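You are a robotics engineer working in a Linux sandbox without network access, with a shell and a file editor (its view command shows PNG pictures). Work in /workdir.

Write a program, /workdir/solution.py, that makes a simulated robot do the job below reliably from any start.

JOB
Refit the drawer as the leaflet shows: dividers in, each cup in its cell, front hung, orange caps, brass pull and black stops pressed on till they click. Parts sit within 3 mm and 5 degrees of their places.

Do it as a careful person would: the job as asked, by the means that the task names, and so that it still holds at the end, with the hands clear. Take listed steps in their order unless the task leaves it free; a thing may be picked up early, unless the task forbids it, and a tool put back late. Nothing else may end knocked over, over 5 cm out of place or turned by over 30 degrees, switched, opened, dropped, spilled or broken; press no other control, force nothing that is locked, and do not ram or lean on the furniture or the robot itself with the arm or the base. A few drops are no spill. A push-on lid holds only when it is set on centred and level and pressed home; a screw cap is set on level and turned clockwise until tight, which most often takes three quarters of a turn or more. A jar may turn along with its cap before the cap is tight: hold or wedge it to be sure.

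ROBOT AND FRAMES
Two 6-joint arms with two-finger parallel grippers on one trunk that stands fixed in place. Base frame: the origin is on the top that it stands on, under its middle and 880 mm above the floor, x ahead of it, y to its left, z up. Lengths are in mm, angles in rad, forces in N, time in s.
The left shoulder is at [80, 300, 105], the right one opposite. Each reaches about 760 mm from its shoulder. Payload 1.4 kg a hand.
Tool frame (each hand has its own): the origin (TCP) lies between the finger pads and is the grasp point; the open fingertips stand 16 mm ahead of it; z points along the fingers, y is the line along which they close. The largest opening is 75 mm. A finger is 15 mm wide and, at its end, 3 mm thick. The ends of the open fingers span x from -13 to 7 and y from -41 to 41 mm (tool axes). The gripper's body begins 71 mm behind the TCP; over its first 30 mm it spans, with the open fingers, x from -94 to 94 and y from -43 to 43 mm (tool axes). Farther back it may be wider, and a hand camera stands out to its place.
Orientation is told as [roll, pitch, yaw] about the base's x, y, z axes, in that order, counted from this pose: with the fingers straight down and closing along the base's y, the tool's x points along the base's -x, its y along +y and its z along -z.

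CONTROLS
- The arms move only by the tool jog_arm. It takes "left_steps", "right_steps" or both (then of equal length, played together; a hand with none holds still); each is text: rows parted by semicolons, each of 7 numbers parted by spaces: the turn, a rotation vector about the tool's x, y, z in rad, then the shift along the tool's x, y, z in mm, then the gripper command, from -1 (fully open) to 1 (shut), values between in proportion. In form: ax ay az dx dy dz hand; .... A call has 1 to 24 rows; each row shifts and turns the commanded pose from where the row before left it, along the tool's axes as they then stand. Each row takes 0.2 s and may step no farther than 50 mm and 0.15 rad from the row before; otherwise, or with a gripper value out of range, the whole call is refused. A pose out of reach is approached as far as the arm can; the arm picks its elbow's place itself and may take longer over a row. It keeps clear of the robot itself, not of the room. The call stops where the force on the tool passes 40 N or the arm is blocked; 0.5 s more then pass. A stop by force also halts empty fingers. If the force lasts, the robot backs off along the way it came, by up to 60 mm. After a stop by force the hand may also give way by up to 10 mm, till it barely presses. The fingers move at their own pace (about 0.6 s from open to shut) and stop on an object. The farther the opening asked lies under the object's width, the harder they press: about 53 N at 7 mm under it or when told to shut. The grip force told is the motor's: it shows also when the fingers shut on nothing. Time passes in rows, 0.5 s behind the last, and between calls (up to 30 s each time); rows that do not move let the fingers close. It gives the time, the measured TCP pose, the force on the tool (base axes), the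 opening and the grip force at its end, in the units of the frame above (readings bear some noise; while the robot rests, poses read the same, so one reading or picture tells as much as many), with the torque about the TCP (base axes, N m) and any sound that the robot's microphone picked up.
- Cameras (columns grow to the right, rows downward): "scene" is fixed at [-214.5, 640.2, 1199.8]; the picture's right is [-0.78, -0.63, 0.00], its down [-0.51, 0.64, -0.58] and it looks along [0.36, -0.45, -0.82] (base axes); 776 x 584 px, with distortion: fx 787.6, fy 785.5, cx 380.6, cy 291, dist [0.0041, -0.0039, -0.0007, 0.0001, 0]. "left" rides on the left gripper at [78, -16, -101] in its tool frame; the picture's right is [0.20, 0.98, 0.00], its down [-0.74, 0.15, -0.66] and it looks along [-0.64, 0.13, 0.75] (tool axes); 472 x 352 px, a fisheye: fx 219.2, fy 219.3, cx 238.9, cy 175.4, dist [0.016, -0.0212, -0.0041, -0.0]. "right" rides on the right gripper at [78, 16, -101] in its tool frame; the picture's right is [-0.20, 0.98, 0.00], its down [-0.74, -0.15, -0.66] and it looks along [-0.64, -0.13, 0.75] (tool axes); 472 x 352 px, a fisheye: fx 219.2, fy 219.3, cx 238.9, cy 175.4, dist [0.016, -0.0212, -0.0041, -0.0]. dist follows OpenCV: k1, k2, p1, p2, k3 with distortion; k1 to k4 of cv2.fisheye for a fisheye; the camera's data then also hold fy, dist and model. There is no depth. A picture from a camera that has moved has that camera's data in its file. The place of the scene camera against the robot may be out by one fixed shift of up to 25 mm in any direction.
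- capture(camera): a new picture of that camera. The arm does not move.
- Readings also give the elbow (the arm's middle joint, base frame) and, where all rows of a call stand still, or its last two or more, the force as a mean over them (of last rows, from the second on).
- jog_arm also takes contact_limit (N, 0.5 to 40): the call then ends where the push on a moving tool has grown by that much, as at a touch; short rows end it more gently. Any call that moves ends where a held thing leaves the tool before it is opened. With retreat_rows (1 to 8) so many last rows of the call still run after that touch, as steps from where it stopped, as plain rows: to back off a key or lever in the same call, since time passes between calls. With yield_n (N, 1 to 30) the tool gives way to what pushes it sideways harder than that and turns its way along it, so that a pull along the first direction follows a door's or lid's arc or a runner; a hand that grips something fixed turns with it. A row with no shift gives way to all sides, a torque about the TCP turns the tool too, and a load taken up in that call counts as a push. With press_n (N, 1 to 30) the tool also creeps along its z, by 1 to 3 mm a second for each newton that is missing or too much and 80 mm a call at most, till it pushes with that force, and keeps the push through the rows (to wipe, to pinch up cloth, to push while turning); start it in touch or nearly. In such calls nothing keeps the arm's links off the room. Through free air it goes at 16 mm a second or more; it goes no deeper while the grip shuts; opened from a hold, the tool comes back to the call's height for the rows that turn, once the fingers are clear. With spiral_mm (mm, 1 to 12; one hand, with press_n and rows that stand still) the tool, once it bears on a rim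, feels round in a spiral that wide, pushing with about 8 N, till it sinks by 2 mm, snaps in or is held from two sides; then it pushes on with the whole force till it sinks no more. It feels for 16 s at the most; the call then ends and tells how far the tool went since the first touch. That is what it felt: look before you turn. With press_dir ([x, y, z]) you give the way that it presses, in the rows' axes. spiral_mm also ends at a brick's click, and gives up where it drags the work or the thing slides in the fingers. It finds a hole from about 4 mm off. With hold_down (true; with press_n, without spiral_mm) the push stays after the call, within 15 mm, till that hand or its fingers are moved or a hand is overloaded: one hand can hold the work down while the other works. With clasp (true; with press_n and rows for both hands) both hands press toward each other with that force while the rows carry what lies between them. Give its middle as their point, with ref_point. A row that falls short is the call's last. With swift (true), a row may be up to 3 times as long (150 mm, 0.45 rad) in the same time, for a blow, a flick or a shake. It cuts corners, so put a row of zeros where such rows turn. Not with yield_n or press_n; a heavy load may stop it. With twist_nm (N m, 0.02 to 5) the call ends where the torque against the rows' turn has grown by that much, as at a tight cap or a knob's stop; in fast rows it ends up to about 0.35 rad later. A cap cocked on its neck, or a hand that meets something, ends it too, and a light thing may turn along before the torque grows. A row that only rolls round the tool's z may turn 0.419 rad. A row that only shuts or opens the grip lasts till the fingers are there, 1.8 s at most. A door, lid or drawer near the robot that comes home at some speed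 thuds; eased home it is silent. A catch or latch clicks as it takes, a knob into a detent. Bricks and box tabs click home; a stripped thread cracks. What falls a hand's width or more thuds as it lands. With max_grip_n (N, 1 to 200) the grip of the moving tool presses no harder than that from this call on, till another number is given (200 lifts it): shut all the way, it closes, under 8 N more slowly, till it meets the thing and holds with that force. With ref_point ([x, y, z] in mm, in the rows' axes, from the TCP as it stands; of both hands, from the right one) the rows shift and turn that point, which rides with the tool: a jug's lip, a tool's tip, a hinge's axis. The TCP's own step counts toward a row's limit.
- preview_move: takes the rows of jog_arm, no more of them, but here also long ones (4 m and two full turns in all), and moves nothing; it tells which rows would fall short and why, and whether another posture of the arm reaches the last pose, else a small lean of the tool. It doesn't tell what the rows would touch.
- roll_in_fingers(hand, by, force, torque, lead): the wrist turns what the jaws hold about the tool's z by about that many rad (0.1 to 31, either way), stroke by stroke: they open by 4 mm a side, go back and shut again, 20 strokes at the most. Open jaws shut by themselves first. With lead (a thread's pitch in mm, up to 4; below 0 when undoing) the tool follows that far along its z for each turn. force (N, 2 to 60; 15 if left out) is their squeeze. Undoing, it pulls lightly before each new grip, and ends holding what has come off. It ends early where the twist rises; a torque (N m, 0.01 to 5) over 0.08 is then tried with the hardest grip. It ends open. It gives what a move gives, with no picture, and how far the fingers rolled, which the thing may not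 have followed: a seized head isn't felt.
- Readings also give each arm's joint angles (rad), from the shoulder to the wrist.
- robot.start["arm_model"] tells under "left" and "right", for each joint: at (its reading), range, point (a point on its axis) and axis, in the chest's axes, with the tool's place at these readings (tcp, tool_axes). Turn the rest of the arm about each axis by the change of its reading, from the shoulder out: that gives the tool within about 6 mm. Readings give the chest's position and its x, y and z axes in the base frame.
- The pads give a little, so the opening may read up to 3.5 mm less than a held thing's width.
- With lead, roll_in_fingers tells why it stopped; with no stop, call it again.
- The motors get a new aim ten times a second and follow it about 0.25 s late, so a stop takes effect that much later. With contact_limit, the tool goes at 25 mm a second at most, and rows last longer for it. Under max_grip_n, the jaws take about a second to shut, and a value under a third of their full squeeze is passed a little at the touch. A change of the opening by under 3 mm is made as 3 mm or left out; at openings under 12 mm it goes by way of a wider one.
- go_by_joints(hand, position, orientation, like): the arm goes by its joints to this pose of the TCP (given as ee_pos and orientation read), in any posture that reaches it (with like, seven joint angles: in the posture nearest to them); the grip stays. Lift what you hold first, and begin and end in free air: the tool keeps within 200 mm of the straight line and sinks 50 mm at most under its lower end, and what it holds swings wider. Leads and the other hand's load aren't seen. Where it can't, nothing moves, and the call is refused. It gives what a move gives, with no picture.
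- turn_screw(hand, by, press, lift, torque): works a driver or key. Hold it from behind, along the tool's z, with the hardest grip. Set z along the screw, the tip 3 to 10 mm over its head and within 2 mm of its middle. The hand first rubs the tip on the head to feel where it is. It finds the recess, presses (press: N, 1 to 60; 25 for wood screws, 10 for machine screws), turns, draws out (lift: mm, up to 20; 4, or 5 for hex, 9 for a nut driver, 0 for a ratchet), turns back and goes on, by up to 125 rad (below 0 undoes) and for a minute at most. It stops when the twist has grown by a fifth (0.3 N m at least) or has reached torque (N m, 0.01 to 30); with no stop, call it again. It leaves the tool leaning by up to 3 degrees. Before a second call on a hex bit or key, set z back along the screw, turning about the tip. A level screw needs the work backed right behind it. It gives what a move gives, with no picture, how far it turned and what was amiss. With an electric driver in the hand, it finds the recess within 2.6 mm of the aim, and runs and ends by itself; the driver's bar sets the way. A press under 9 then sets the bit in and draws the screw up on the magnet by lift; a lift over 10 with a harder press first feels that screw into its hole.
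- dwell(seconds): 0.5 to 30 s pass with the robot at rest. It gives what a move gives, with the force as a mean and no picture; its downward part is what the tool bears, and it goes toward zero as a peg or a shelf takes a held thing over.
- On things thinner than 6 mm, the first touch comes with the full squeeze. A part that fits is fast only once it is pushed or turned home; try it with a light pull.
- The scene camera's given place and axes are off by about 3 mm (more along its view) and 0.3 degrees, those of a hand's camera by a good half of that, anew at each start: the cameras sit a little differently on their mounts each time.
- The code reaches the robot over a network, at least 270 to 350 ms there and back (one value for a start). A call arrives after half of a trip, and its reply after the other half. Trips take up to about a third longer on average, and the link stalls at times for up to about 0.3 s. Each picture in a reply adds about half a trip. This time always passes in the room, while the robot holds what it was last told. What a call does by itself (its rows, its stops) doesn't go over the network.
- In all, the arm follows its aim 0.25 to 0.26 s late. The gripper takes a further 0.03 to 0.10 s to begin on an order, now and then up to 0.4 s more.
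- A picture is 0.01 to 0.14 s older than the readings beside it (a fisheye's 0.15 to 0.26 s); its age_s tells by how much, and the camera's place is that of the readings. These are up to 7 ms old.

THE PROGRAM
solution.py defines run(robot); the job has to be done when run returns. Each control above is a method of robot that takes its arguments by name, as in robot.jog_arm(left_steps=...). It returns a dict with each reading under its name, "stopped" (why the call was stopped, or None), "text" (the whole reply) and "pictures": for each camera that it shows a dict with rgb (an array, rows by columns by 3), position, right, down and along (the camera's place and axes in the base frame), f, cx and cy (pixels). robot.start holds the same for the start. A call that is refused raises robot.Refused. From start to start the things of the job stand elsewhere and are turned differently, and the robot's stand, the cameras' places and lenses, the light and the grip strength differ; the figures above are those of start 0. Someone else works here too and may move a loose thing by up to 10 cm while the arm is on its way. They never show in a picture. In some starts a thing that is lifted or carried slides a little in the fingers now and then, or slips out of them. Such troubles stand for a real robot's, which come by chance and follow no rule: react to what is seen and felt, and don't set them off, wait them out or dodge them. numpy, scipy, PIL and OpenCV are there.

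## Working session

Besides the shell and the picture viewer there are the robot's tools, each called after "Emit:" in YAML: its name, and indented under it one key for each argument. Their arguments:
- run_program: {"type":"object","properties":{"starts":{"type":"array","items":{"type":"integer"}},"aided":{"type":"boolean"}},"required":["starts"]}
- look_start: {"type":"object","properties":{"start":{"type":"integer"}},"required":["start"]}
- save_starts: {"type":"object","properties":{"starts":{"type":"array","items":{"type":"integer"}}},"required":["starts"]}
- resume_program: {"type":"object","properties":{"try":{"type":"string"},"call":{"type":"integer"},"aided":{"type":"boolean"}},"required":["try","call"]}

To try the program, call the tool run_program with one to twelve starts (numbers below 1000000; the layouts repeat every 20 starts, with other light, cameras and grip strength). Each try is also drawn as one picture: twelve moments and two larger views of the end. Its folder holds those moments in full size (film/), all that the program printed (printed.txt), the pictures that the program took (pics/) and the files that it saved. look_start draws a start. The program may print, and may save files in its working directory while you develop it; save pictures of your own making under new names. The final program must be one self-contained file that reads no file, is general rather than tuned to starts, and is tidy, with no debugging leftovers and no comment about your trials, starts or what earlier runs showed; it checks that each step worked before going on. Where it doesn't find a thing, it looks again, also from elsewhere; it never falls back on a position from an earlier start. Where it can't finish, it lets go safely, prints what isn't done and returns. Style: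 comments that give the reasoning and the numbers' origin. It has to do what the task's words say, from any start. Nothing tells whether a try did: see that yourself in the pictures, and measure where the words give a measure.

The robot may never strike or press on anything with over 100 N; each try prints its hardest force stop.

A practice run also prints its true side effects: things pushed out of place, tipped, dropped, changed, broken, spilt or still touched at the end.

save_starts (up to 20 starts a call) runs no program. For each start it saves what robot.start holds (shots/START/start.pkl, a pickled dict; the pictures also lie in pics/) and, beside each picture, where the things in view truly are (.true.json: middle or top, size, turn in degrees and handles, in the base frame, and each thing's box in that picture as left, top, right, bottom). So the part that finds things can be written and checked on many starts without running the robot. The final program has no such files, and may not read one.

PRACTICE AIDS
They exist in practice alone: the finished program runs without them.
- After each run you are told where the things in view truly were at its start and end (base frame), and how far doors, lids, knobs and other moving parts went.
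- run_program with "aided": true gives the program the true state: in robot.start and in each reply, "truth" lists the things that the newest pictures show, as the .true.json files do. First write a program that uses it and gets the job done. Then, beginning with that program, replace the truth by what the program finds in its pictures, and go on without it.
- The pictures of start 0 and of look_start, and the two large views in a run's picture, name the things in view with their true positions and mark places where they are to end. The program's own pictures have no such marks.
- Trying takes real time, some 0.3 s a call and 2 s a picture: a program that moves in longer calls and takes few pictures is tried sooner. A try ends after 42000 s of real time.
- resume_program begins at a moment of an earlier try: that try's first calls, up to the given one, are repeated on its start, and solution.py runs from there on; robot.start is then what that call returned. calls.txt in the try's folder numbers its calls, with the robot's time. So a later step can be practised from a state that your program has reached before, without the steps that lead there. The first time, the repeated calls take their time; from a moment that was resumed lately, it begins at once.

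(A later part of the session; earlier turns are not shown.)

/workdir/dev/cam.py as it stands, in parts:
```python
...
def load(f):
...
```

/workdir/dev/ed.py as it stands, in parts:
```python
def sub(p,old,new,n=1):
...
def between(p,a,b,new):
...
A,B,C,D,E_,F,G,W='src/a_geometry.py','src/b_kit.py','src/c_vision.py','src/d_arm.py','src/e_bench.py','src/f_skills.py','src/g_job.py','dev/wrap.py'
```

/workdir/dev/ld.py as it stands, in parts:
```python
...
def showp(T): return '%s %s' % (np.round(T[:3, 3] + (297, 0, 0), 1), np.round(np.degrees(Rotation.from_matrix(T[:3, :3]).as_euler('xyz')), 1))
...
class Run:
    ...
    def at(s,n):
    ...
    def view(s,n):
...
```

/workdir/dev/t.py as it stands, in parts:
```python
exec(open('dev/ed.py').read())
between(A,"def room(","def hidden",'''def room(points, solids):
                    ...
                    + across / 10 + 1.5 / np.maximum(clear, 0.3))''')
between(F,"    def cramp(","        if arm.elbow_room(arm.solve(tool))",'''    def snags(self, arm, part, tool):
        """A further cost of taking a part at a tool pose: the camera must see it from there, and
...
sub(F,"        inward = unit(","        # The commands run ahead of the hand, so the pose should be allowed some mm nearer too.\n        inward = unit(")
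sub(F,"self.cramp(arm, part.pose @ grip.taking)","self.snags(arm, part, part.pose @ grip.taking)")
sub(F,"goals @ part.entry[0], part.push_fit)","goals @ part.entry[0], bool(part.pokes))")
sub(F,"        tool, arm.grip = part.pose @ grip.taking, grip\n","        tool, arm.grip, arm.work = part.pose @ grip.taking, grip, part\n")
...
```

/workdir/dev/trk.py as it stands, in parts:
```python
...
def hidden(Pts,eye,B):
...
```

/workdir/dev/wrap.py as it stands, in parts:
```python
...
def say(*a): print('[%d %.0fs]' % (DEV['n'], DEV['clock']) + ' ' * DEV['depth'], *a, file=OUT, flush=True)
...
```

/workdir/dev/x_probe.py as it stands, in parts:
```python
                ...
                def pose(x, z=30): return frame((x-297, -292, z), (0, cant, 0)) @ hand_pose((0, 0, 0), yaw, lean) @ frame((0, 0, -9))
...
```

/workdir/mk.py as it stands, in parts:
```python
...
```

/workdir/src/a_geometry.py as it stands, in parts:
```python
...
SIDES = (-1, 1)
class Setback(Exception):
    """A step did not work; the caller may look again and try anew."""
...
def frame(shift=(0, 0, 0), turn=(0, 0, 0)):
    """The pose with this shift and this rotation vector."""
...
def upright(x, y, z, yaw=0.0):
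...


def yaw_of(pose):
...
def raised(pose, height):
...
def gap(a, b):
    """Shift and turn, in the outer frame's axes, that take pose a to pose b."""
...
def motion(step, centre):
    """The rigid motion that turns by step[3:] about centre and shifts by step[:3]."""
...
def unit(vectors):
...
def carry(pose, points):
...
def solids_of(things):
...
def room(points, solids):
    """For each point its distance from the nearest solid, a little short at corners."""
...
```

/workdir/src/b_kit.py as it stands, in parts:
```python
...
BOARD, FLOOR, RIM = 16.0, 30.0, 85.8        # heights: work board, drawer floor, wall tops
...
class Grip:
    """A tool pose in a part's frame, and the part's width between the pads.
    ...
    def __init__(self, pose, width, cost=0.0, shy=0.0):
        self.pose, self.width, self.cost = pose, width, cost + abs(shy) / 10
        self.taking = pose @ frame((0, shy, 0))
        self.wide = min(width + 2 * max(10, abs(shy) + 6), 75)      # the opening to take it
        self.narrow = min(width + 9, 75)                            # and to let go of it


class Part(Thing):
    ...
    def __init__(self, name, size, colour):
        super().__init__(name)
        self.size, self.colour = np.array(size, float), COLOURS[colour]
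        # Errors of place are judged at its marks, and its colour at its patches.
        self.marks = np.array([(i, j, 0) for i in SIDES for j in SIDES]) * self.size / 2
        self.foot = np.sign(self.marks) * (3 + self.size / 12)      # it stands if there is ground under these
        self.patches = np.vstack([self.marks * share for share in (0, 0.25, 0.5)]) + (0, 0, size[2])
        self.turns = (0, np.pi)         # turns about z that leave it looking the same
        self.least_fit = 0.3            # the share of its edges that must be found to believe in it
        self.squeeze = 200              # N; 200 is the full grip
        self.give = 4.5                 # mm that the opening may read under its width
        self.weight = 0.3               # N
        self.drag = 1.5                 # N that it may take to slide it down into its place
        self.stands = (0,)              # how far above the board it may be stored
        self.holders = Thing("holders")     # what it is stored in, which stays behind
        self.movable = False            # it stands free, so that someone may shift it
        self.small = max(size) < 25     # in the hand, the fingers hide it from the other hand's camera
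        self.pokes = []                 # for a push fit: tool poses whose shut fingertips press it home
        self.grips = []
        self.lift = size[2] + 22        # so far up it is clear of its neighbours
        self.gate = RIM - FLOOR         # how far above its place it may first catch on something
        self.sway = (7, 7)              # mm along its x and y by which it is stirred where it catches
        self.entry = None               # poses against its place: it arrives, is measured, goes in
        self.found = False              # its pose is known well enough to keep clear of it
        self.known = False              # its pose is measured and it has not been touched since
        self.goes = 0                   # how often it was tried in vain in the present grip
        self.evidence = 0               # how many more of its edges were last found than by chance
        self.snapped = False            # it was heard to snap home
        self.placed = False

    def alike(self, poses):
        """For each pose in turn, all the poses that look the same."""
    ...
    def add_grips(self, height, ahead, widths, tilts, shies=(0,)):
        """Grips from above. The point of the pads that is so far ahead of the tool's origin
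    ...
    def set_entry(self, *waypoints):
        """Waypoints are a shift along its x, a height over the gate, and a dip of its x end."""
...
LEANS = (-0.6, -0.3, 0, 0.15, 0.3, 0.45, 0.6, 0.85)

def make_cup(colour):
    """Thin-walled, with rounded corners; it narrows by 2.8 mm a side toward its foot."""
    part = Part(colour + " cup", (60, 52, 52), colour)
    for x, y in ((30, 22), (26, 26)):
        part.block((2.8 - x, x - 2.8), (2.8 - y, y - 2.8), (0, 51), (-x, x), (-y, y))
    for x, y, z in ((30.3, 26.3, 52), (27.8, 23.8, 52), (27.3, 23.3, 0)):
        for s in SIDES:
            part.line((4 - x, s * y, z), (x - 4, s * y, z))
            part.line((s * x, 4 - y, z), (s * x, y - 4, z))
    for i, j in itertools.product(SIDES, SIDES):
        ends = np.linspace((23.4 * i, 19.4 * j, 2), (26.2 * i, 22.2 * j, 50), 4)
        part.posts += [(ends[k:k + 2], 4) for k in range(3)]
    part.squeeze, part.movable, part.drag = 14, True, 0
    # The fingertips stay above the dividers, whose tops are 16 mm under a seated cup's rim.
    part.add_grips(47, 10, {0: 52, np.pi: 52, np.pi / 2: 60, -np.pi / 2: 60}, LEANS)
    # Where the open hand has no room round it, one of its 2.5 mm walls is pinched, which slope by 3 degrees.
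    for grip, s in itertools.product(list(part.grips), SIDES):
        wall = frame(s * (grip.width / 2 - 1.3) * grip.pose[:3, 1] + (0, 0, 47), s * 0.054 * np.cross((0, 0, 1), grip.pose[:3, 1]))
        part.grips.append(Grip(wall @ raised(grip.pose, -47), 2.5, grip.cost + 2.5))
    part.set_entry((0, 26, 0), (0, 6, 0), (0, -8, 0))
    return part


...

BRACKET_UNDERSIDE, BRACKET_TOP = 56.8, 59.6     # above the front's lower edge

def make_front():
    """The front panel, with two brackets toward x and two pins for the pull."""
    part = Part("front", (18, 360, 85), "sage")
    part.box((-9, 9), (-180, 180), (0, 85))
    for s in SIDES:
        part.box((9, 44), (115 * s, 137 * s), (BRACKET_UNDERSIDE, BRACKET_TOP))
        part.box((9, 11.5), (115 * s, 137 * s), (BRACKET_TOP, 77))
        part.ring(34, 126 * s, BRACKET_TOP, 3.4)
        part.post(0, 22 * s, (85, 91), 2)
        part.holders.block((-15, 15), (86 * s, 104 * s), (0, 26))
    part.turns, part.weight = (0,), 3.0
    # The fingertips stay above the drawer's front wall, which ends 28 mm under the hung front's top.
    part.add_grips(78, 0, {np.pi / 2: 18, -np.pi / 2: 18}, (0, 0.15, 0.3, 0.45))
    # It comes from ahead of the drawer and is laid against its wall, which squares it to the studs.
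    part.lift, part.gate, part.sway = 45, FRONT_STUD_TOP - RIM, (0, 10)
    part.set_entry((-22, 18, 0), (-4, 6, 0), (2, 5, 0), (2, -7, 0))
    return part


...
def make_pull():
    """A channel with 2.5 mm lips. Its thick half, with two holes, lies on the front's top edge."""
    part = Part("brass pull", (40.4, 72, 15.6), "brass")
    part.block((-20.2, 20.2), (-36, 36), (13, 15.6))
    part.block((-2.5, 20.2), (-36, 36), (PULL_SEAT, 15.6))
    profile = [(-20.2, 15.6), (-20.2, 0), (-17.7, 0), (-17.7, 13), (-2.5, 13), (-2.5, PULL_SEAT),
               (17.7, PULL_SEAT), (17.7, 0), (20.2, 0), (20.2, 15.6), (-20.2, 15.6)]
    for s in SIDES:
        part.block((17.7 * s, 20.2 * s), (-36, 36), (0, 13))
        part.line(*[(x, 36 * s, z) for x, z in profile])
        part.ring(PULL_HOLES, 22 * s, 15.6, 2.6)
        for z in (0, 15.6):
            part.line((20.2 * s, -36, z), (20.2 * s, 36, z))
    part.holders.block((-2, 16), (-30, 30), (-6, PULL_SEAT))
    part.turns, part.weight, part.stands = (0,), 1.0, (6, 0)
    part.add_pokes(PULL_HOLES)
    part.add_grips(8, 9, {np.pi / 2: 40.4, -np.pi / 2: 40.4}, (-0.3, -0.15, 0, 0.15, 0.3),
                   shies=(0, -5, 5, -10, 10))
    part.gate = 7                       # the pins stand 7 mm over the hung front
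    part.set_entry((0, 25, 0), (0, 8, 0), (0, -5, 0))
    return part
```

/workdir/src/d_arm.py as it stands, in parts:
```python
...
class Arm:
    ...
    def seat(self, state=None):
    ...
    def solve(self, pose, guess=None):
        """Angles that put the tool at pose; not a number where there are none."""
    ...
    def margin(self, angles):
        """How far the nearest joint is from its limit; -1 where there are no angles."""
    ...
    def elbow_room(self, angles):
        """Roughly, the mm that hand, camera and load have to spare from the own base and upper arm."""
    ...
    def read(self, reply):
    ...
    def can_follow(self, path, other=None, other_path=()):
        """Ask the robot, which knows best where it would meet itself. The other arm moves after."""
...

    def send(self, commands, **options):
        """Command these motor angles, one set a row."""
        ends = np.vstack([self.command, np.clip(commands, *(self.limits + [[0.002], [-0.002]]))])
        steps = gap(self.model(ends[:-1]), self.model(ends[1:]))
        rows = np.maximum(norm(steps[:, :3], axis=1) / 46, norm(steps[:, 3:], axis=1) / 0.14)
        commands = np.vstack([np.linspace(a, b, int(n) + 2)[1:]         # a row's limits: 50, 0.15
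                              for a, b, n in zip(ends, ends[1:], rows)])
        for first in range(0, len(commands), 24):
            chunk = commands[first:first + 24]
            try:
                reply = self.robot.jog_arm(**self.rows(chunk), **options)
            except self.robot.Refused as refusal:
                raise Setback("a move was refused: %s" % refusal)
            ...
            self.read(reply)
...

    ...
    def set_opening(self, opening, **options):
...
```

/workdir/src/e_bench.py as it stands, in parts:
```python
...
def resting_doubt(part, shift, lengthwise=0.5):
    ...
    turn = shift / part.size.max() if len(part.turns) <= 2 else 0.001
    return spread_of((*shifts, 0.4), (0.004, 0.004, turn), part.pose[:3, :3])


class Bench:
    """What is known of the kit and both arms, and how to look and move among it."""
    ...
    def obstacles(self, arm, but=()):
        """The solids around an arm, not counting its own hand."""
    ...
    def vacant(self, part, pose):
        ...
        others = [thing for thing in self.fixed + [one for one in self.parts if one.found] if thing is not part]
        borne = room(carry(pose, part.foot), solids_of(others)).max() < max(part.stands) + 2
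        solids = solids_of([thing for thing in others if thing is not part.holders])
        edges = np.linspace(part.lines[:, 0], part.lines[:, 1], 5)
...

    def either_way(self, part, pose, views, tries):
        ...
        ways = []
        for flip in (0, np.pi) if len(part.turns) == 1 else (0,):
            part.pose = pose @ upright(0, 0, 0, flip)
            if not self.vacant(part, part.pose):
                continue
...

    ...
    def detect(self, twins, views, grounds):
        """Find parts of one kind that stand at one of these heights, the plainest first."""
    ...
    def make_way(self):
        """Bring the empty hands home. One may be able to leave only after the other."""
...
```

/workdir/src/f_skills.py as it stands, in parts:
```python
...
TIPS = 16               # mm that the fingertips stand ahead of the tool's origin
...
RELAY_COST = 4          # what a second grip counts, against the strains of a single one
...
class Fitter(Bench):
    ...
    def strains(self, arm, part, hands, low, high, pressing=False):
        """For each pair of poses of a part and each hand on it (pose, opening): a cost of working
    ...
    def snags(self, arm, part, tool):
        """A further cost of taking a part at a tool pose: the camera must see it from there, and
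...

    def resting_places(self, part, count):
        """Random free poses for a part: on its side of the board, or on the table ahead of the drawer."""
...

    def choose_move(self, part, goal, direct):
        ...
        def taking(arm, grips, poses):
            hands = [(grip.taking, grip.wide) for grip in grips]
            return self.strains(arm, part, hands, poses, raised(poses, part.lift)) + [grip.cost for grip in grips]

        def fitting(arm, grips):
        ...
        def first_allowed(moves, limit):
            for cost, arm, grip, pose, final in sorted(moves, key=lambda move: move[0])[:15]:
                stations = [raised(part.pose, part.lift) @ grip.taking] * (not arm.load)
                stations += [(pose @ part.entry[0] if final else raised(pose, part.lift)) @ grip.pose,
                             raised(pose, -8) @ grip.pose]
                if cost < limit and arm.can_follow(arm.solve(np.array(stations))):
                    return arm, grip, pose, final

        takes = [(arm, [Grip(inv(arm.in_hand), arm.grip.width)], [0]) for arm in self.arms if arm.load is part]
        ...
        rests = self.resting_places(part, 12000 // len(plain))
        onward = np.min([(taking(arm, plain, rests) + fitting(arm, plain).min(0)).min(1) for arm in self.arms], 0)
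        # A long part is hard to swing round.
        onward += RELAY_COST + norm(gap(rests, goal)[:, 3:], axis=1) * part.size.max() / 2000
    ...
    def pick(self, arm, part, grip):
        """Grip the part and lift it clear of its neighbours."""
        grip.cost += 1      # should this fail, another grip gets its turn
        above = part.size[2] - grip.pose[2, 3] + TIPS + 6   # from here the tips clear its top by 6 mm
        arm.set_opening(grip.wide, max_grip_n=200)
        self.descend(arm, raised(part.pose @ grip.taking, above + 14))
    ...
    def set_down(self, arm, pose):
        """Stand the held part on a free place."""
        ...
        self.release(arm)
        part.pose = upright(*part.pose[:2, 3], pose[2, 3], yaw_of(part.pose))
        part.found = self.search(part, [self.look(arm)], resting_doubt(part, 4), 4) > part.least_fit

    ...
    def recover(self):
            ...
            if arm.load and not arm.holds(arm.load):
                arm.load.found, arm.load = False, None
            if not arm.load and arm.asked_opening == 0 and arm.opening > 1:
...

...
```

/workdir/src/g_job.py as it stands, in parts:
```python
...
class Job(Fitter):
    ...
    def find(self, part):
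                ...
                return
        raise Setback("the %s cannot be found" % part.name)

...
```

View /workdir/runs/029_start96/film.png

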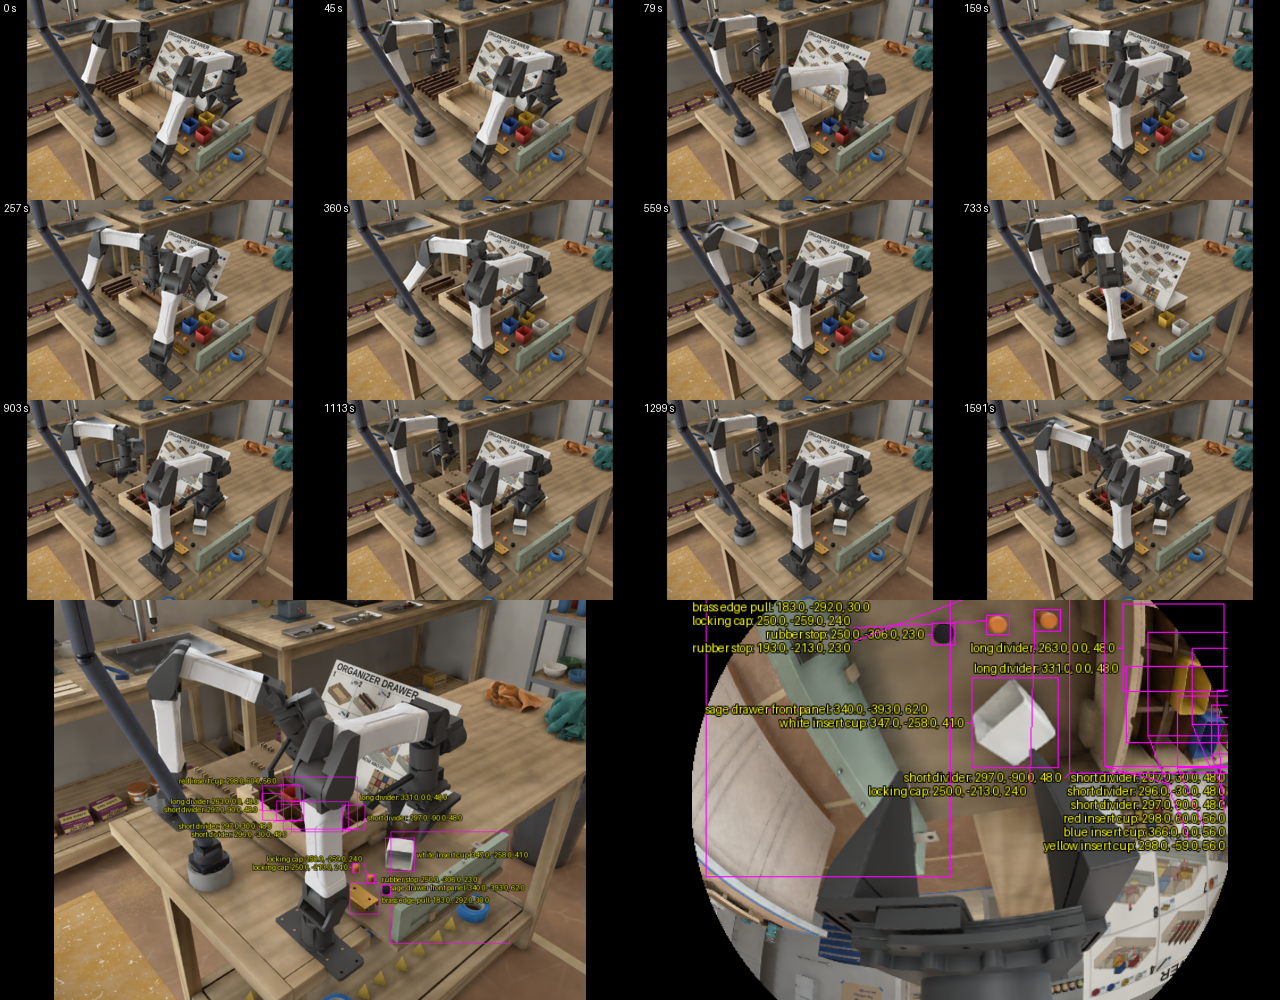

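```bash
cd /workdir && cat /tmp/a.txt; cat dev/ed.py; python3 - <<'E'
exec(open('dev/ed.py').read())
# ---- previews
between(F,"    def snags(self, arm, part, tool):","    def resting_places",'''    def snags(self, arm, part, grip):
        """A further cost of taking a part with a grip: the camera must see it from there, and
        close to the arm's own base the robot has the last word."""
        tool = part.pose @ grip.taking
        eye = (raised(tool, 20) @ arm.seat())[:3, 3]
        unseen = hidden(carry(part.pose, part.patches) - (0, 0, 7), eye, self.obstacles(arm, but=[part]))
        cost = 10 * (unseen.mean() > 0.5)
        if arm.elbow_room(arm.solve(tool)) > 15:
            return cost
        if arm.asked_opening != grip.wide:
            arm.set_opening(grip.wide)      # the robot judges by the fingers as they stand
        # The commands run ahead of the hand, so the pose should be allowed some mm nearer too.
        inward = unit((arm.pedestal.pose[:3, 3] - tool[:3, 3]) * (1, 1, 0))
        for spare, risk in ((16, 0), (12, 0.7), (8, 2), (4, 4), (0, 8)):
            if arm.can_take(frame(spare * inward) @ np.array([raised(tool, 35), tool])):
                return cost + risk
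        return np.inf

''')
sub(F,"self.snags(arm, part, part.pose @ grip.taking)\n                      for cost, grip in zip(costs, part.grips)]","self.snags(arm, part, grip) for cost, grip in zip(costs, part.grips)]")
sub(F,"""[:15]:
                stations = [raised(part.pose, part.lift) @ grip.taking] * (not arm.load)
                stations += [(pose @ part.entry[0] if final else raised(pose, part.lift)) @ grip.pose,
                             raised(pose, -8) @ grip.pose]
                if cost < limit and arm.can_follow(arm.solve(np.array(stations))):
""","""[:30]:
                stations = np.array([pose @ part.entry[0] if final else raised(pose, part.lift), raised(pose, -8)])
                if cost < limit and arm.can_take(stations @ grip.pose):
""")
sub(D,'''    def send(self, commands, **options):''','''    def can_take(self, poses):
        """Whether the robot would go by its joints to the first tool pose, and on to the others."""
        stations = self.solve(poses)
        return self.margin(stations).min() > 0 and self.can_follow(
            np.vstack([np.linspace(self.angles, stations[0], 10)[1:], stations[1:]]))

    def send(self, commands, **options):''')
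# ---- pull grips
sub(B,"""(-0.3, -0.15, 0, 0.15, 0.3),
                   shies=(0, -5, 5, -10, 10))""","""(-0.45, -0.3, -0.15, 0, 0.15, 0.3), (0, -4, 4))""")
sub(B,"""        self.wide = min(width + 2 * max(10, abs(shy) + 6), 75)      # the opening to take it
        self.narrow = min(width + 9, 75)                            # and to let go of it
""","""        self.wide = min(width + 20, 75)         # the opening to take it
        self.narrow = min(width + 9, 75)        # and to let go of it
        self.inside = False                     # a finger reaches into the part
""")
# ---- toppled cups
sub(B,"""        self.least_fit = 0.3 ""","""        self.stances = [np.eye(4)]      # the ways it stands, which a look at its top does not tell apart
        self.falls = []                 # the ways it may lie and still be set upright again
        self.least_fit = 0.3 """)
sub(B,"part.turns, part.weight = (0,), 3.0","part.turns, part.stances, part.weight = (0,), EITHER_WAY, 3.0")
sub(B,"part.turns, part.weight, part.stands = (0,), 1.0, (6, 0)","part.turns, part.stances, part.weight, part.stands = (0,), EITHER_WAY, 1.0, (6, 0)")
sub(B,"BRACKET_UNDERSIDE, BRACKET_TOP = 56.8","EITHER_WAY = [upright(0, 0, 0, yaw) for yaw in (0, np.pi)]\nBRACKET_UNDERSIDE, BRACKET_TOP = 56.8")
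between(B,"    part.add_grips(47, 10, {0: 52","    part.set_entry((0, 26, 0)",'''    widths = {0: 52, np.pi: 52, np.pi / 2: 60, -np.pi / 2: 60}
    part.add_grips(47, 10, widths, LEANS)
    # Where the open hand has no room round it, one of its 2.5 mm walls is pinched.
    for grip, s in itertools.product(list(part.grips), SIDES):
        outward = s * grip.pose[:3, 1]
        wall = frame((grip.width / 2 - 1.3) * outward + (0, 0, 47), CUP_SLOPE * np.cross((0, 0, 1), outward))
        part.grips.append(Grip(wall @ raised(grip.pose, -47), 2.5, grip.cost + 2.5))
        part.grips[-1].inside = True
    # On its side it is taken aslant and swung upright; if need be, it is first moved as it lies.
    for lean in (-1.5, -0.8, 1.05, 1.5):
        part.add_grips(40, 10, widths, [lean])
        for grip in part.grips[-len(widths):]:
            grip.cost = 3 * lean ** 2
    for axis, quarter in itertools.product(np.eye(3)[:2], range(4)):
        fall = upright(0, 0, 0, quarter * np.pi / 2) @ frame(turn=axis * (np.pi / 2 - CUP_SLOPE)) @ frame((0, 0, -26))
        part.falls.append(raised(fall, -carry(fall, part.skin)[:, 2].min()))
''')
sub(B,'''def make_cup(colour):
    """Thin-walled, with rounded corners; it narrows by 2.8 mm a side toward its foot."""''','''CUP_SLOPE = 2.8 / 52        # a cup narrows by 2.8 mm a side toward its foot


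def make_cup(colour):
    """Thin-walled, with rounded corners."""''')
sub(E_,"(0.004, 0.004, turn), part.pose[:3, :3])","(0.004, 0.004, turn), upright(0, 0, 0, yaw_of(part.pose))[:3, :3])")
sub(E_,"""        borne = room(carry(pose, part.foot), solids_of(others)).max() < max(part.stands) + 2
""","""        foot = carry(pose, part.foot + part.size * (0, 0, 0.5))
        foot[:, 2] = carry(pose, part.skin)[:, 2].min()
        borne = room(foot, solids_of(others)).max() < max(part.stands) + 2
""")
sub(E_,"""        for flip in (0, np.pi) if len(part.turns) == 1 else (0,):
            part.pose = pose @ upright(0, 0, 0, flip)
""","""        for stance in part.stances + part.falls * part.fell:
            part.pose = pose @ stance
""")
sub(B,"        self.goes = 0 ","        self.fell = False               # it has been out of the fingers' control\n        self.goes = 0 ")
sub(F,"                arm.load.found, arm.load = False, None","                arm.load.found, arm.load.fell, arm.load = False, True, None")
sub(F,"""            return self.strains(arm, part, hands, poses, raised(poses, part.lift)) + [grip.cost for grip in grips]
""","""            costs = self.strains(arm, part, hands, poses, raised(poses, part.lift)) + [grip.cost for grip in grips]
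            return np.where(np.outer(poses[:, 2, 2] < 0.9, [grip.inside for grip in grips]), np.inf, costs)
""")
sub(F,"""        onward = np.min([(taking(arm, plain, rests) + fitting(arm, plain).min(0)).min(1) for arm in self.arms], 0)
""","""        if part.pose[2, 2] < 0.5:
            fall = max(part.falls, key=lambda fall: np.abs(fall[2, :3]) @ np.abs(part.pose[2, :3]))
            rests = np.vstack([rests, rests @ fall])
        # Where it could be taken from there but not fitted, one more relay is reckoned with.
        onward = np.min([(taking(arm, plain, rests) + np.minimum(fitting(arm, plain).min(0), 5 * RELAY_COST)).min(1)
                         for arm in self.arms], 0)
""")
sub(F,"""        above = part.size[2] - grip.pose[2, 3] + TIPS + 6   # from here the tips clear its top by 6 mm
""","""        # From so far above the grip, the tips clear the part's top by 6 mm.
        above = carry(part.pose, part.skin)[:, 2].max() - (part.pose @ grip.pose)[2, 3] + TIPS + 6
""")
sub(F,"""        part.pose = upright(*part.pose[:2, 3], pose[2, 3], yaw_of(part.pose))
""","""        part.pose = motion(gap(pose, part.pose) * (1, 1, 0, 0, 0, 1), pose[:3, 3]) @ pose
""")
E
grep -n "def lift" -A8 src/d_arm.py | head -3; cat dev/x_lean.py; cat dev/t16.py
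```

```text
86 [e0.9 f0.45 +0.08] [e1.0 f0.38 +0.07] [e0.2 f0.53 +0.85] [e0.3 f0.54 +0.84] [e0.3 f0.44 +0.75] [e0.2 f0.43 +0.71]
87 [e1.0 f0.50 +0.11] [e1.0 f0.44 +0.09] [e0.1 f0.61 +0.91] [e0.2 f0.57 +0.48] [e0.4 f0.50 +0.81] [e0.4 f0.49 +0.79]
def sub(p,old,new,n=1):
    s=open(p).read(); assert s.count(old)>=1,(p,old); open(p,'w').write(s.replace(old,new) if n==0 else s.replace(old,new,n))
def between(p,a,b,new):
    s=open(p).read(); i=s.index(a); j=s.index(b,i) if b else len(s); open(p,'w').write(s[:i]+new+s[j:])
A,B,C,D,E_,F,G,W='src/a_geometry.py','src/b_kit.py','src/c_vision.py','src/d_arm.py','src/e_bench.py','src/f_skills.py','src/g_job.py','dev/wrap.py'
379:    def lift(self, height):
380-        """Go straight up by height, slowly at first; where the arm ends, stop short of it."""
381-        heights = np.linspace(0, height, int(height / 8) + 2)[1:]
_ch = Fitter.choose_move
def _choose(self, part, goal, direct):
    if not getattr(part, 'forced', 0):
        part.forced = 1; keep = part.grips
        def tilt(g): return round(float(np.arcsin(np.clip(g.pose[2, 0], -1, 1))), 2)
        k = sum(p.placed for p in self.parts)
        want = (lambda g: g.width < 3) if k < 3 else (lambda g: abs(tilt(g)) == .85 and g.width > 3) if k < 5 else (lambda g: g.cost > 2.3)
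        part.grips = [g for g in keep if want(g)]
        for g in part.grips: g.cost -= 2
        try: return _ch(self, part, goal, direct)
        except Setback: part.found = True
        finally:
            for g in part.grips: g.cost += 2
            part.grips = keep
    return _ch(self, part, goal, direct)
Fitter.choose_move = _choose
# replay a find: t16.py RUN first last partindex x y yaw(deg)
exec(open('/workdir/dev/ld.py').read())
r=Run(sys.argv[1]); job=r.job; a,b=int(sys.argv[2]),int(sys.argv[3]); r.at(b)
for p,d in zip(job.parts,pickle.loads(r.states[1])['parts']):
    if d[4] is not None: p.holders.pose=d[4]; job.fixed.append(p.holders)
for arm in job.arms: arm.hand.pose=frame((0,0,5000)); arm.forearm.pose=frame((0,0,5000))
views=[r.view(n) for n in r.looks if a<=n<=b]; part=job.parts[int(sys.argv[4])]; part.found=part.known=False
spy_search(job)
for last in (upright(float(sys.argv[5])-297,float(sys.argv[6]),60,np.radians(float(sys.argv[7]))),upright(0,0,100)):
    part.pose=last; part.found=False; t=time.time()
    job.detect([part],views,[*BOARD+np.array(part.stands),0,FLOOR]); print(len(views),part.name,part.found,showp(part.pose),'%.0fs'%(time.time()-t),[round(float(f),2) for _,f,P in job.spied]); job.spied=[]
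```

```bash
cd /workdir && cat > dev/t22.py <<'E'
# replay finds of cups with the lying stances: t22.py RUN...
exec(open('/workdir/dev/ld.py').read()); import re
for name in sys.argv[1:]:
    r=Run(name); job=r.job; txt=open(r.dir+'/out.txt').read()
    for m in list(re.finditer(r'\[(\d+) \d+s\] +FIND (\w+ cup)\n(?:.*\n)*?\[(\d+) \d+s\] +DETECT (.*)',txt))[:2]:
        a,b=int(m[1]),int(m[3]); r.at(b); job.fixed=job.fixed[:3]
        for p,d in zip(job.parts,pickle.loads(r.states[1])['parts']):
            if d[4] is not None: p.holders.pose=d[4]; job.fixed.append(p.holders)
        for arm in job.arms: arm.hand.pose=frame((0,0,5000)); arm.forearm.pose=frame((0,0,5000))
        views=[r.view(n) for n in r.looks if a<=n<=b]; part=[p for p in job.parts if p.name==m[2]][0]; part.found=part.known=False; part.fell=True
        L=[]; f=Bench.search
        def g(p,*a,**k):
            fit=f(job,p,*a,**k); L.append((p.evidence,fit,p.pose.copy())); return fit
        job.search=g; t=time.time()
        job.detect([part],views,[BOARD,0,FLOOR]); print(name,len(views),m[4],'->',part.found,showp(part.pose),'%.0fs'%(time.time()-t))
        print('    ',*['(e%.0f f%.2f %.0f,%.0f,%.0f up%s)'%(e,fit,P[0,3]+297,P[1,3],P[2,3],'xyz'[abs(P[2,:3]).argmax()]) for e,fit,P in sorted(L,key=lambda l:-l[0])[:6]],flush=True)
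E
export OMP_NUM_THREADS=1; timeout 560 python3 dev/t22.py 029_start96 $(grep -l "FIND .* cup" runs/02[569]*/out.txt | cut -d/ -f2 | grep -v 96); cat /tmp/a.txt
```

```text
029_start96 3 white cup None -> True [ 368.  -242.    39.4] [ 86.9   0.  -52.8] 13s
     (e34 f0.59 368,-242,39 upy) (e14 f0.36 365,-239,44 upx) (e13 f0.42 322,-270,43 upx) (e12 f0.44 331,-238,39 upy) (e8 f0.32 328,-274,39 upy) (e6 f0.23 359,-230,39 upy)
029_start96 3 white cup None -> True [ 367.9 -241.9   39.6] [ 86.9  -0.1 -52.8] 9s
     (e30 f0.58 368,-242,40 upy) (e7 f0.37 322,-272,43 upx) (e7 f0.33 328,-233,43 upx) (e7 f0.32 364,-239,43 upx) (e6 f0.35 331,-239,39 upy) (e6 f0.32 327,-274,39 upy)
025_start69 3 yellow cup [ 401.6 -243.9   17.2] [ 0.6  0.1 -0.3] -> True [ 402.2 -244.3   16.2] [ 0.1  0.  -0.4] 22s
     (e28 f0.51 402,-244,16 upz) (e27 f0.51 402,-244,16 upz) (e27 f0.51 402,-244,16 upz) (e14 f0.46 399,-219,43 upx) (e14 f0.46 398,-219,43 upx) (e14 f0.46 398,-219,43 upx)
026_start78 3 red cup [ 335.4 -357.5   15.9] [ 0.1 -0.2  0.2] -> True [ 335.3 -357.6   15.9] [ 0.  -0.2  0.2] 7s
     (e40 f0.68 335,-358,16 upz) (e21 f0.46 336,-384,39 upy) (e16 f0.43 339,-334,39 upy) (e14 f0.47 307,-357,43 upx) (e14 f0.47 332,-332,42 upx) (e13 f0.42 361,-358,43 upx)
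026_start82 3 yellow cup [ 471.7 -258.9   15.6] [ 0.   0.1 -0.2] -> True [ 471.4 -258.9   15.5] [-0.1  0.3 -0.8] 18s
     (e16 f0.47 471,-259,16 upz) (e11 f0.40 472,-287,39 upy) (e11 f0.42 444,-260,43 upx) (e9 f0.33 498,-262,39 upy) (e8 f0.35 469,-284,43 upx) (e8 f0.37 473,-232,39 upy)
026_start82 3 yellow cup [ 471.6 -259.1   15.8] [ 0.  -0.1 -0. ] -> True [ 471.7 -258.9   15.8] [ 0.2 -0.  -0. ] 17s
     (e25 f0.52 472,-259,16 upz) (e25 f0.52 472,-259,16 upz) (e25 f0.52 472,-259,16 upz) (e16 f0.49 444,-259,43 upx) (e16 f0.49 444,-259,43 upx) (e14 f0.46 444,-258,43 upx)
026_start85 3 blue cup [ 299.1 -200.    16.1] [ 0.  -0.   1.6] -> True [ 301.7 -174.6   39.2] [86.9  0.2  0.1] 12s
     (e18 f0.42 302,-175,39 upy) (e15 f0.40 299,-200,16 upz) (e14 f0.51 272,-202,43 upx) (e11 f0.37 303,-228,39 upy) (e8 f0.37 325,-201,43 upx) (e8 f0.39 297,-173,43 upx)
029_start87 3 blue cup [ 337.7 -247.2   16.2] [ 0.  -0.1  0.6] -> True [ 337.7 -247.2   16.2] [ 0.  -0.1  0.7] 17s
     (e26 f0.51 338,-247,16 upz) (e26 f0.51 338,-247,16 upz) (e19 f0.55 309,-247,44 upx) (e18 f0.53 310,-248,43 upx) (e13 f0.47 334,-221,43 upx) (e13 f0.48 334,-221,43 upx)
029_start90 3 blue cup [ 305.  -198.1   16.2] [-0.1  0.1  0.2] -> True [ 305.1 -198.1   16.2] [0.  0.  0.2] 20s
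     (e40 f0.62 305,-198,16 upz) (e38 f0.60 305,-198,16 upz) (e25 f0.47 309,-172,39 upy) (e23 f0.45 309,-172,39 upy) (e19 f0.41 309,-222,39 upy) (e15 f0.45 302,-222,43 upx)
029_start91 3 yellow cup [298.3 -58.6  29.7] [ 0.   0.3 -3.1] -> True [297.1 -55.8  30.1] [ 0.  -0.   3.2] 6s
     (e10 f0.36 297,-56,30 upz) (e10 f0.43 267,-61,57 upx) (e10 f0.36 297,-56,30 upz) (e5 f0.31 301,-61,57 upx) (e5 f0.33 321,-55,57 upx) (e5 f0.33 240,-65,57 upx)
86 [e0.9 f0.45 +0.08] [e1.0 f0.38 +0.07] [e0.2 f0.53 +0.85] [e0.3 f0.54 +0.84] [e0.3 f0.44 +0.75] [e0.2 f0.43 +0.71]
87 [e1.0 f0.50 +0.11] [e1.0 f0.44 +0.09] [e0.1 f0.61 +0.91] [e0.2 f0.57 +0.48] [e0.4 f0.50 +0.81] [e0.4 f0.49 +0.79]
88 [e2.6 f0.42 +0.07] [e3.5 f0.36 +0.05] [e1.6 f0.43 +0.34] [e0.9 f0.45 +0.34] [e0.9 f0.44 +0.30] [e1.2 f0.39 +0.27]
90 [e0.7 f0.45 +0.08] [e0.9 f0.38 +0.12] [e0.2 f0.52 +0.41] [e0.4 f0.48 +0.38] [e0.5 f0.47 +0.36] [e0.3 f0.42 +0.28]
91 [e1.5 f0.41 +0.07] [e1.4 f0.39 +0.08] [e1.1 f0.42 +0.70] [e0.9 f0.41 +0.71] [e1.0 f0.40 +0.67] [e0.4 f0.39 +0.65]
```

```bash
cd /workdir && python3 - <<'E'
exec(open('dev/ed.py').read())
sub(G,"""        raise Setback("the %s cannot be found" % part.name)""","""        part.fell = True
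        raise Setback("the %s cannot be found" % part.name)""")
sub(B,"        self.fell = False               # it has been out of the fingers' control","        self.fell = False               # it has slipped or gone missing, so it may lie on its side")
E
cat > dev/x_topple.py <<'E'

_install = Fitter.install
def _topple(self, part, goal):
    if part.falls and not getattr(part, 'toppled', 0):
        part.toppled = 1; arm = self.right
        rng = np.random.default_rng(int(abs(arm.state[0]) * 1000) + len(part.name))
        fall = part.falls[rng.integers(8)]
        for _ in range(2):
            self.make_way()
            grips = [g for g in part.grips if not g.inside]
            take = self.strains(arm, part, [(g.taking, g.wide) for g in grips], part.pose[None], raised(part.pose, part.lift)[None])[0]
            rests = self.resting_places(part, 300); rests = part.alike(rests[(rests[:, 2, 3] > 5) & (rests[:, 0, 3] > -40) & (rests[:, 0, 3] < 150)] @ fall)
            c = take + self.strains(arm, part, [(g.pose, g.wide) for g in grips], rests, raised(rests, part.lift))
            ok = np.argwhere(c < max(3, c.min() + 1))
            if not np.isfinite(c.min()): say('TOPPLE impossible'); break
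            i, j = ok[rng.integers(len(ok))]; say('TOPPLE', showp(rests[i]), len(ok), c[i, j])
            self.pick(arm, part, grips[j]); self.set_down(arm, rests[i])
        part.found = False; part.fell = True; say('TOPPLED', showp(part.pose))
    return _install(self, part, goal)
Fitter.install = _topple
E
python3 mk.py dev '(0,7,8,9,10)' -xdev/x_topple.py; sleep 400; cat /tmp/a.txt
```

```text
86 [e0.9 f0.45 +0.08] [e1.0 f0.38 +0.07] [e0.2 f0.53 +0.85] [e0.3 f0.54 +0.84] [e0.3 f0.44 +0.75] [e0.2 f0.43 +0.71]
87 [e1.0 f0.50 +0.11] [e1.0 f0.44 +0.09] [e0.1 f0.61 +0.91] [e0.2 f0.57 +0.48] [e0.4 f0.50 +0.81] [e0.4 f0.49 +0.79]
88 [e2.6 f0.42 +0.07] [e3.5 f0.36 +0.05] [e1.6 f0.43 +0.34] [e0.9 f0.45 +0.34] [e0.9 f0.44 +0.30] [e1.2 f0.39 +0.27]
90 [e0.7 f0.45 +0.08] [e0.9 f0.38 +0.12] [e0.2 f0.52 +0.41] [e0.4 f0.48 +0.38] [e0.5 f0.47 +0.36] [e0.3 f0.42 +0.28]
91 [e1.5 f0.41 +0.07] [e1.4 f0.39 +0.08] [e1.1 f0.42 +0.70] [e0.9 f0.41 +0.71] [e1.0 f0.40 +0.67] [e0.4 f0.39 +0.65]
92 [e0.7 f0.53 +0.10] [e0.5 f0.48 +0.17] [e0.1 f0.56 +0.86] [e0.1 f0.54 +0.85] [e0.1 f0.51 +0.82] [e0.1 f0.52 +0.80]
93 [e0.9 f0.47 +0.10] [e0.5 f0.42 +0.10] [e0.3 f0.55 +0.88] [e0.2 f0.53 +0.82] [e0.3 f0.48 +0.80] [e0.2 f0.47 +0.76]
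94 [e0.8 f0.54 +0.12] [e1.0 f0.50 +0.10] [e0.3 f0.58 +0.91] [e0.2 f0.59 +0.88] [e0.3 f0.54 +0.86] [e0.3 f0.54 +0.84]
95 [e0.5 f0.51 +0.09] [e0.6 f0.47 +0.08] [e0.6 f0.52 +0.43] [e0.3 f0.52 +0.42] [e0.4 f0.51 +0.43] [e0.3 f0.54 +0.42]
96 [e1.6 f0.53 +0.10] [e1.8 f0.49 +0.07] [e0.6 f0.57 +0.91] [e0.9 f0.55 +0.88] [e1.0 f0.55 +0.87] [e0.2 f0.56 +0.85]
97 [e2.0 f0.46 +0.11] [e2.1 f0.44 +0.08] [e1.1 f0.45 +0.78] [e0.7 f0.44 +0.75] [e1.9 f0.43 +0.42] [e0.3 f0.44 +0.35]
74 [e1.4 f0.38 +0.06] [e1.4 f0.33 +0.52] [e0.9 f0.41 +0.72] [e0.3 f0.43 +0.19] [e0.5 f0.41 +0.19] [e0.7 f0.37 +0.27]
```

```bash
cd /workdir; cat /tmp/a.txt | tail -7; ps aux | grep t21 | head -3; grep -n "fell" src/*.py; tail -5 solution.py; ls runs | tail -3
```

```text
97 [e2.0 f0.46 +0.11] [e2.1 f0.44 +0.08] [e1.1 f0.45 +0.78] [e0.7 f0.44 +0.75] [e1.9 f0.43 +0.42] [e0.3 f0.44 +0.35]
74 [e1.4 f0.38 +0.06] [e1.4 f0.33 +0.52] [e0.9 f0.41 +0.72] [e0.3 f0.43 +0.19] [e0.5 f0.41 +0.19] [e0.7 f0.37 +0.27]
75 [e2.2 f0.50 +0.11] [e2.0 f0.46 +0.08] [e1.1 f0.49 +0.78] [e1.0 f0.45 +0.26] [e1.1 f0.47 +0.27] [e0.3 f0.48 +0.22]
76 [e0.9 f0.47 +0.11] [e0.9 f0.39 +0.08] [e0.7 f0.52 +0.84] [e0.4 f0.53 +0.82] [e0.5 f0.52 +0.80] [e0.7 f0.49 +0.76]
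77 [e1.2 f0.45 +0.09] [e2.2 f0.49 +0.09] [e0.5 f0.49 +0.79] [e0.5 f0.50 +0.78] [e0.8 f0.48 +0.77] [e0.5 f0.46 +0.72]
78 [e1.5 f0.50 +0.12] [e1.4 f0.50 +0.11] [e0.3 f0.64 +0.54] [e0.5 f0.64 +0.56] [e0.6 f0.60 +0.51] [e0.9 f0.57 +0.84]
79 [e0.5 f0.51 +0.10] [e0.5 f0.46 +0.09] [e0.0 f0.58 +0.90] [e0.1 f0.61 +0.90] [e0.1 f0.53 +0.85] [e0.3 f0.48 +0.79]
agent     3238  0.0  0.0   4320  2676 ?        S    07:52   0:00 grep t21
src/b_kit.py:150:        self.fell = False               # it has slipped or gone missing, so it may lie on its side
src/e_bench.py:136:        for stance in part.stances + part.falls * part.fell:
src/f_skills.py:366:                arm.load.found, arm.load.fell, arm.load = False, True, None
src/g_job.py:80:        part.fell = True
            i, j = ok[rng.integers(len(ok))]; say('TOPPLE', showp(rests[i]), len(ok), c[i, j])
            self.pick(arm, part, grips[j]); self.set_down(arm, rests[i])
        part.found = False; part.fell = True; say('TOPPLED', showp(part.pose))
    return _install(self, part, goal)
Fitter.install = _topple
029_start97
030_start92
031_start92
```

Emit:
run_program:
  starts: [86,92,96]
  aided: true

```text
start 86: the program ran to its end; ended at 1079 s after 528 calls; force stops 0; side effects: none; picture: runs/032_start86/film.png
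truly, at the start (base frame, mm): long divider middle [330.0, 408.0, 34.0], turned 0.0 degrees; long divider middle [330.0, 371.0, 34.0], turned 0.0 degrees; short divider middle [285.0, 334.0, 34.0], turned 0.0 degrees; short divider middle [285.0, 297.0, 34.0], turned 0.0 degrees; short divider middle [285.0, 260.0, 34.0], turned 0.0 degrees; short divider middle [285.0, 223.0, 34.0], turned 0.0 degrees; sage drawer front panel middle [340.0, -393.0, 62.0], turned 0.0 degrees; red insert cup middle [315.0, -309.0, 42.0], turned -90.0 degrees; blue insert cup middle [315.0, -227.0, 42.0], turned -90.0 degrees; yellow insert cup middle [407.0, -244.0, 42.0], turned -90.0 degrees; white insert cup middle [407.0, -326.0, 42.0], turned -90.0 degrees; brass edge pull middle [183.0, -292.0, 30.0], turned -90.0 degrees; locking cap middle [255.0, -199.0, 24.0], turned 151.0 degrees; rubber stop middle [250.0, -306.0, 23.0], turned -90.0 degrees; locking cap middle [250.0, -259.0, 24.0], turned -90.0 degrees; rubber stop middle [180.0, -210.0, 23.0], turned 11.0 degrees
truly, at the end (base frame, mm): long divider middle [330.0, 408.0, 34.0], turned 0.0 degrees; long divider middle [330.0, 371.0, 34.0], turned 0.0 degrees; short divider middle [285.0, 334.0, 34.0], turned 0.0 degrees; short divider middle [285.0, 297.0, 34.0], turned 0.0 degrees; short divider middle [285.0, 260.0, 34.0], turned 0.0 degrees; short divider middle [285.0, 223.0, 34.0], turned 0.0 degrees; sage drawer front panel middle [340.0, -393.0, 62.0], turned 0.0 degrees; red insert cup middle [297.0, 60.0, 56.0], turned 90.0 degrees; blue insert cup middle [366.0, 0.0, 56.0], turned -89.0 degrees; yellow insert cup middle [298.0, -60.0, 56.0], turned -90.0 degrees; white insert cup middle [229.0, -1.0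, 56.0], turned -89.0 degrees; brass edge pull middle [183.0, -292.0, 30.0], turned -90.0 degrees; rubber stop middle [250.0, -306.0, 23.0], turned -90.0 degrees; locking cap middle [250.0, -259.0, 24.0], turned -90.0 degrees; rubber stop middle [180.0, -210.0, 23.0], turned 11.0 degrees; maple drawer carcass middle [297.0, 0.0, 62.0], turned -90.0 degrees
Setback: the right arm stopped: stopped in row 9 (right hand): the held thing left the tool; the commanded pose is now the measured one.
Setback: the red cup is not where it was.
Setback: the right arm finds no clear way.
Setback: the right arm finds no clear way.
Setback: the right arm stopped: no reach.
Setback: the right arm finds no clear way.
Setback: no grip on the yellow cup can be reached.
Setback: no grip on the yellow cup can be reached.
Setback: the right arm finds no clear way.

start 92: the program ran to its end; ended at 1915 s after 915 calls; force stops 0; side effects: none; picture: runs/032_start92/film.png
truly, at the start (base frame, mm): long divider middle [330.0, 408.0, 34.0], turned 0.0 degrees; long divider middle [330.0, 371.0, 34.0], turned 0.0 degrees; short divider middle [285.0, 334.0, 34.0], turned 0.0 degrees; short divider middle [285.0, 297.0, 34.0], turned 0.0 degrees; short divider middle [285.0, 260.0, 34.0], turned 0.0 degrees; short divider middle [285.0, 223.0, 34.0], turned 0.0 degrees; sage drawer front panel middle [340.0, -393.0, 62.0], turned 0.0 degrees; red insert cup middle [315.0, -309.0, 42.0], turned -90.0 degrees; blue insert cup middle [315.0, -227.0, 42.0], turned -90.0 degrees; yellow insert cup middle [407.0, -244.0, 42.0], turned -90.0 degrees; white insert cup middle [407.0, -326.0, 42.0], turned -90.0 degrees; brass edge pull middle [183.0, -292.0, 30.0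], turned -90.0 degrees; locking cap middle [250.0, -213.0, 24.0], turned -90.0 degrees; rubber stop middle [250.0, -306.0, 23.0], turned -90.0 degrees; locking cap middle [250.0, -259.0, 24.0], turned -90.0 degrees; rubber stop middle [193.0, -213.0, 23.0], turned -90.0 degrees
truly, at the end (base frame, mm): long divider middle [330.0, 408.0, 34.0], turned 0.0 degrees; long divider middle [330.0, 371.0, 34.0], turned 0.0 degrees; short divider middle [285.0, 334.0, 34.0], turned 0.0 degrees; short divider middle [285.0, 297.0, 34.0], turned 0.0 degrees; short divider middle [285.0, 260.0, 34.0], turned 0.0 degrees; short divider middle [285.0, 223.0, 34.0], turned 0.0 degrees; sage drawer front panel middle [340.0, -393.0, 62.0], turned 0.0 degrees; red insert cup middle [297.0, 59.0, 56.0], turned -87.0 degrees; blue insert cup middle [366.0, 0.0, 56.0], turned -90.0 degrees; yellow insert cup middle [299.0, -60.0, 56.0], turned -90.0 degrees; white insert cup middle [231.0, 1.0, 56.0], turned -90.0 degrees; brass edge pull middle [183.0, -292.0, 30.0], turned -90.0 degrees; locking cap middle [250.0, -213.0, 24.0], turned -90.0 degrees; rubber stop middle [250.0, -306.0, 23.0], turned -90.0 degrees; locking cap middle [250.0, -259.0, 24.0], turned -90.0 degrees; rubber stop middle [193.0, -213.0, 23.0], turned -90.0 degrees
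Setback: the red cup cannot be found.
Setback: the red cup cannot be found.
Setback: the red cup cannot be found.
Setback: the red cup cannot be found.
Setback: the red cup cannot be found.
Setback: the red cup cannot be found.
Setback: the yellow cup cannot be found.
Setback: the yellow cup cannot be found.
Setback: the yellow cup cannot be found.
Setback: no grip on the yellow cup can be reached.
Setback: the yellow cup cannot be found.
Setback: no grip on the yellow cup can be reached.
Setback: the yellow cup cannot be found.
Setback: no grip on the yellow cup can be reached.

start 96: the program ran to its end; ended at 1100 s after 612 calls; force stops 0; side effects: none; picture: runs/032_start96/film.png
truly, at the start (base frame, mm): long divider middle [330.0, 408.0, 34.0], turned 0.0 degrees; long divider middle [330.0, 371.0, 34.0], turned 0.0 degrees; short divider middle [285.0, 334.0, 34.0], turned 0.0 degrees; short divider middle [285.0, 297.0, 34.0], turned 0.0 degrees; short divider middle [285.0, 260.0, 34.0], turned 0.0 degrees; short divider middle [285.0, 223.0, 34.0], turned 0.0 degrees; sage drawer front panel middle [340.0, -393.0, 62.0], turned 0.0 degrees; red insert cup middle [315.0, -309.0, 42.0], turned -90.0 degrees; blue insert cup middle [315.0, -227.0, 42.0], turned -90.0 degrees; yellow insert cup middle [407.0, -244.0, 42.0], turned -90.0 degrees; white insert cup middle [407.0, -326.0, 42.0], turned -90.0 degrees; brass edge pull middle [183.0, -292.0, 30.0], turned -90.0 degrees; locking cap middle [250.0, -213.0, 24.0], turned -90.0 degrees; rubber stop middle [250.0, -306.0, 23.0], turned -90.0 degrees; locking cap middle [250.0, -259.0, 24.0], turned -90.0 degrees; drawer work board middle [385.0, 0.0, 31.0], turned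 -90.0 degrees
truly, at the end (base frame, mm): long divider middle [330.0, 408.0, 34.0], turned 0.0 degrees; long divider middle [330.0, 371.0, 34.0], turned 0.0 degrees; short divider middle [285.0, 334.0, 34.0], turned 0.0 degrees; short divider middle [285.0, 297.0, 34.0], turned 0.0 degrees; short divider middle [285.0, 260.0, 34.0], turned 0.0 degrees; short divider middle [285.0, 223.0, 34.0], turned 0.0 degrees; sage drawer front panel middle [340.0, -393.0, 62.0], turned 0.0 degrees; red insert cup middle [327.0, -236.0, 45.0], turned 15.0 degrees; blue insert cup middle [366.0, 1.0, 56.0], turned -90.0 degrees; yellow insert cup middle [407.0, -244.0, 42.0], turned -90.0 degrees; white insert cup middle [407.0, -326.0, 42.0], turned -90.0 degrees; brass edge pull middle [183.0, -292.0, 30.0], turned -90.0 degrees; locking cap middle [250.0, -213.0, 24.0], turned -90.0 degrees; rubber stop middle [250.0, -306.0, 23.0], turned -90.0 degrees; locking cap middle [250.0, -259.0, 24.0], turned -90.0 degrees; rubber stop middle [193.0, -213.0, 23.0], turned -90.0 degrees
Setback: the red cup cannot be found.
Setback: the red cup cannot be found.
Setback: the red cup cannot be found.
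Setback: the red cup cannot be found.
Setback: the red cup cannot be found.
Setback: the red cup cannot be found.
Setback: the red cup cannot be found.
Setback: the red cup cannot be found.
Setback: the red cup cannot be found.
Setback: the red cup cannot be found.
Setback: the red cup cannot be found.
Setback: the red cup cannot be found.
step 8 <run_path>.Setback: one step failed 12 times
```

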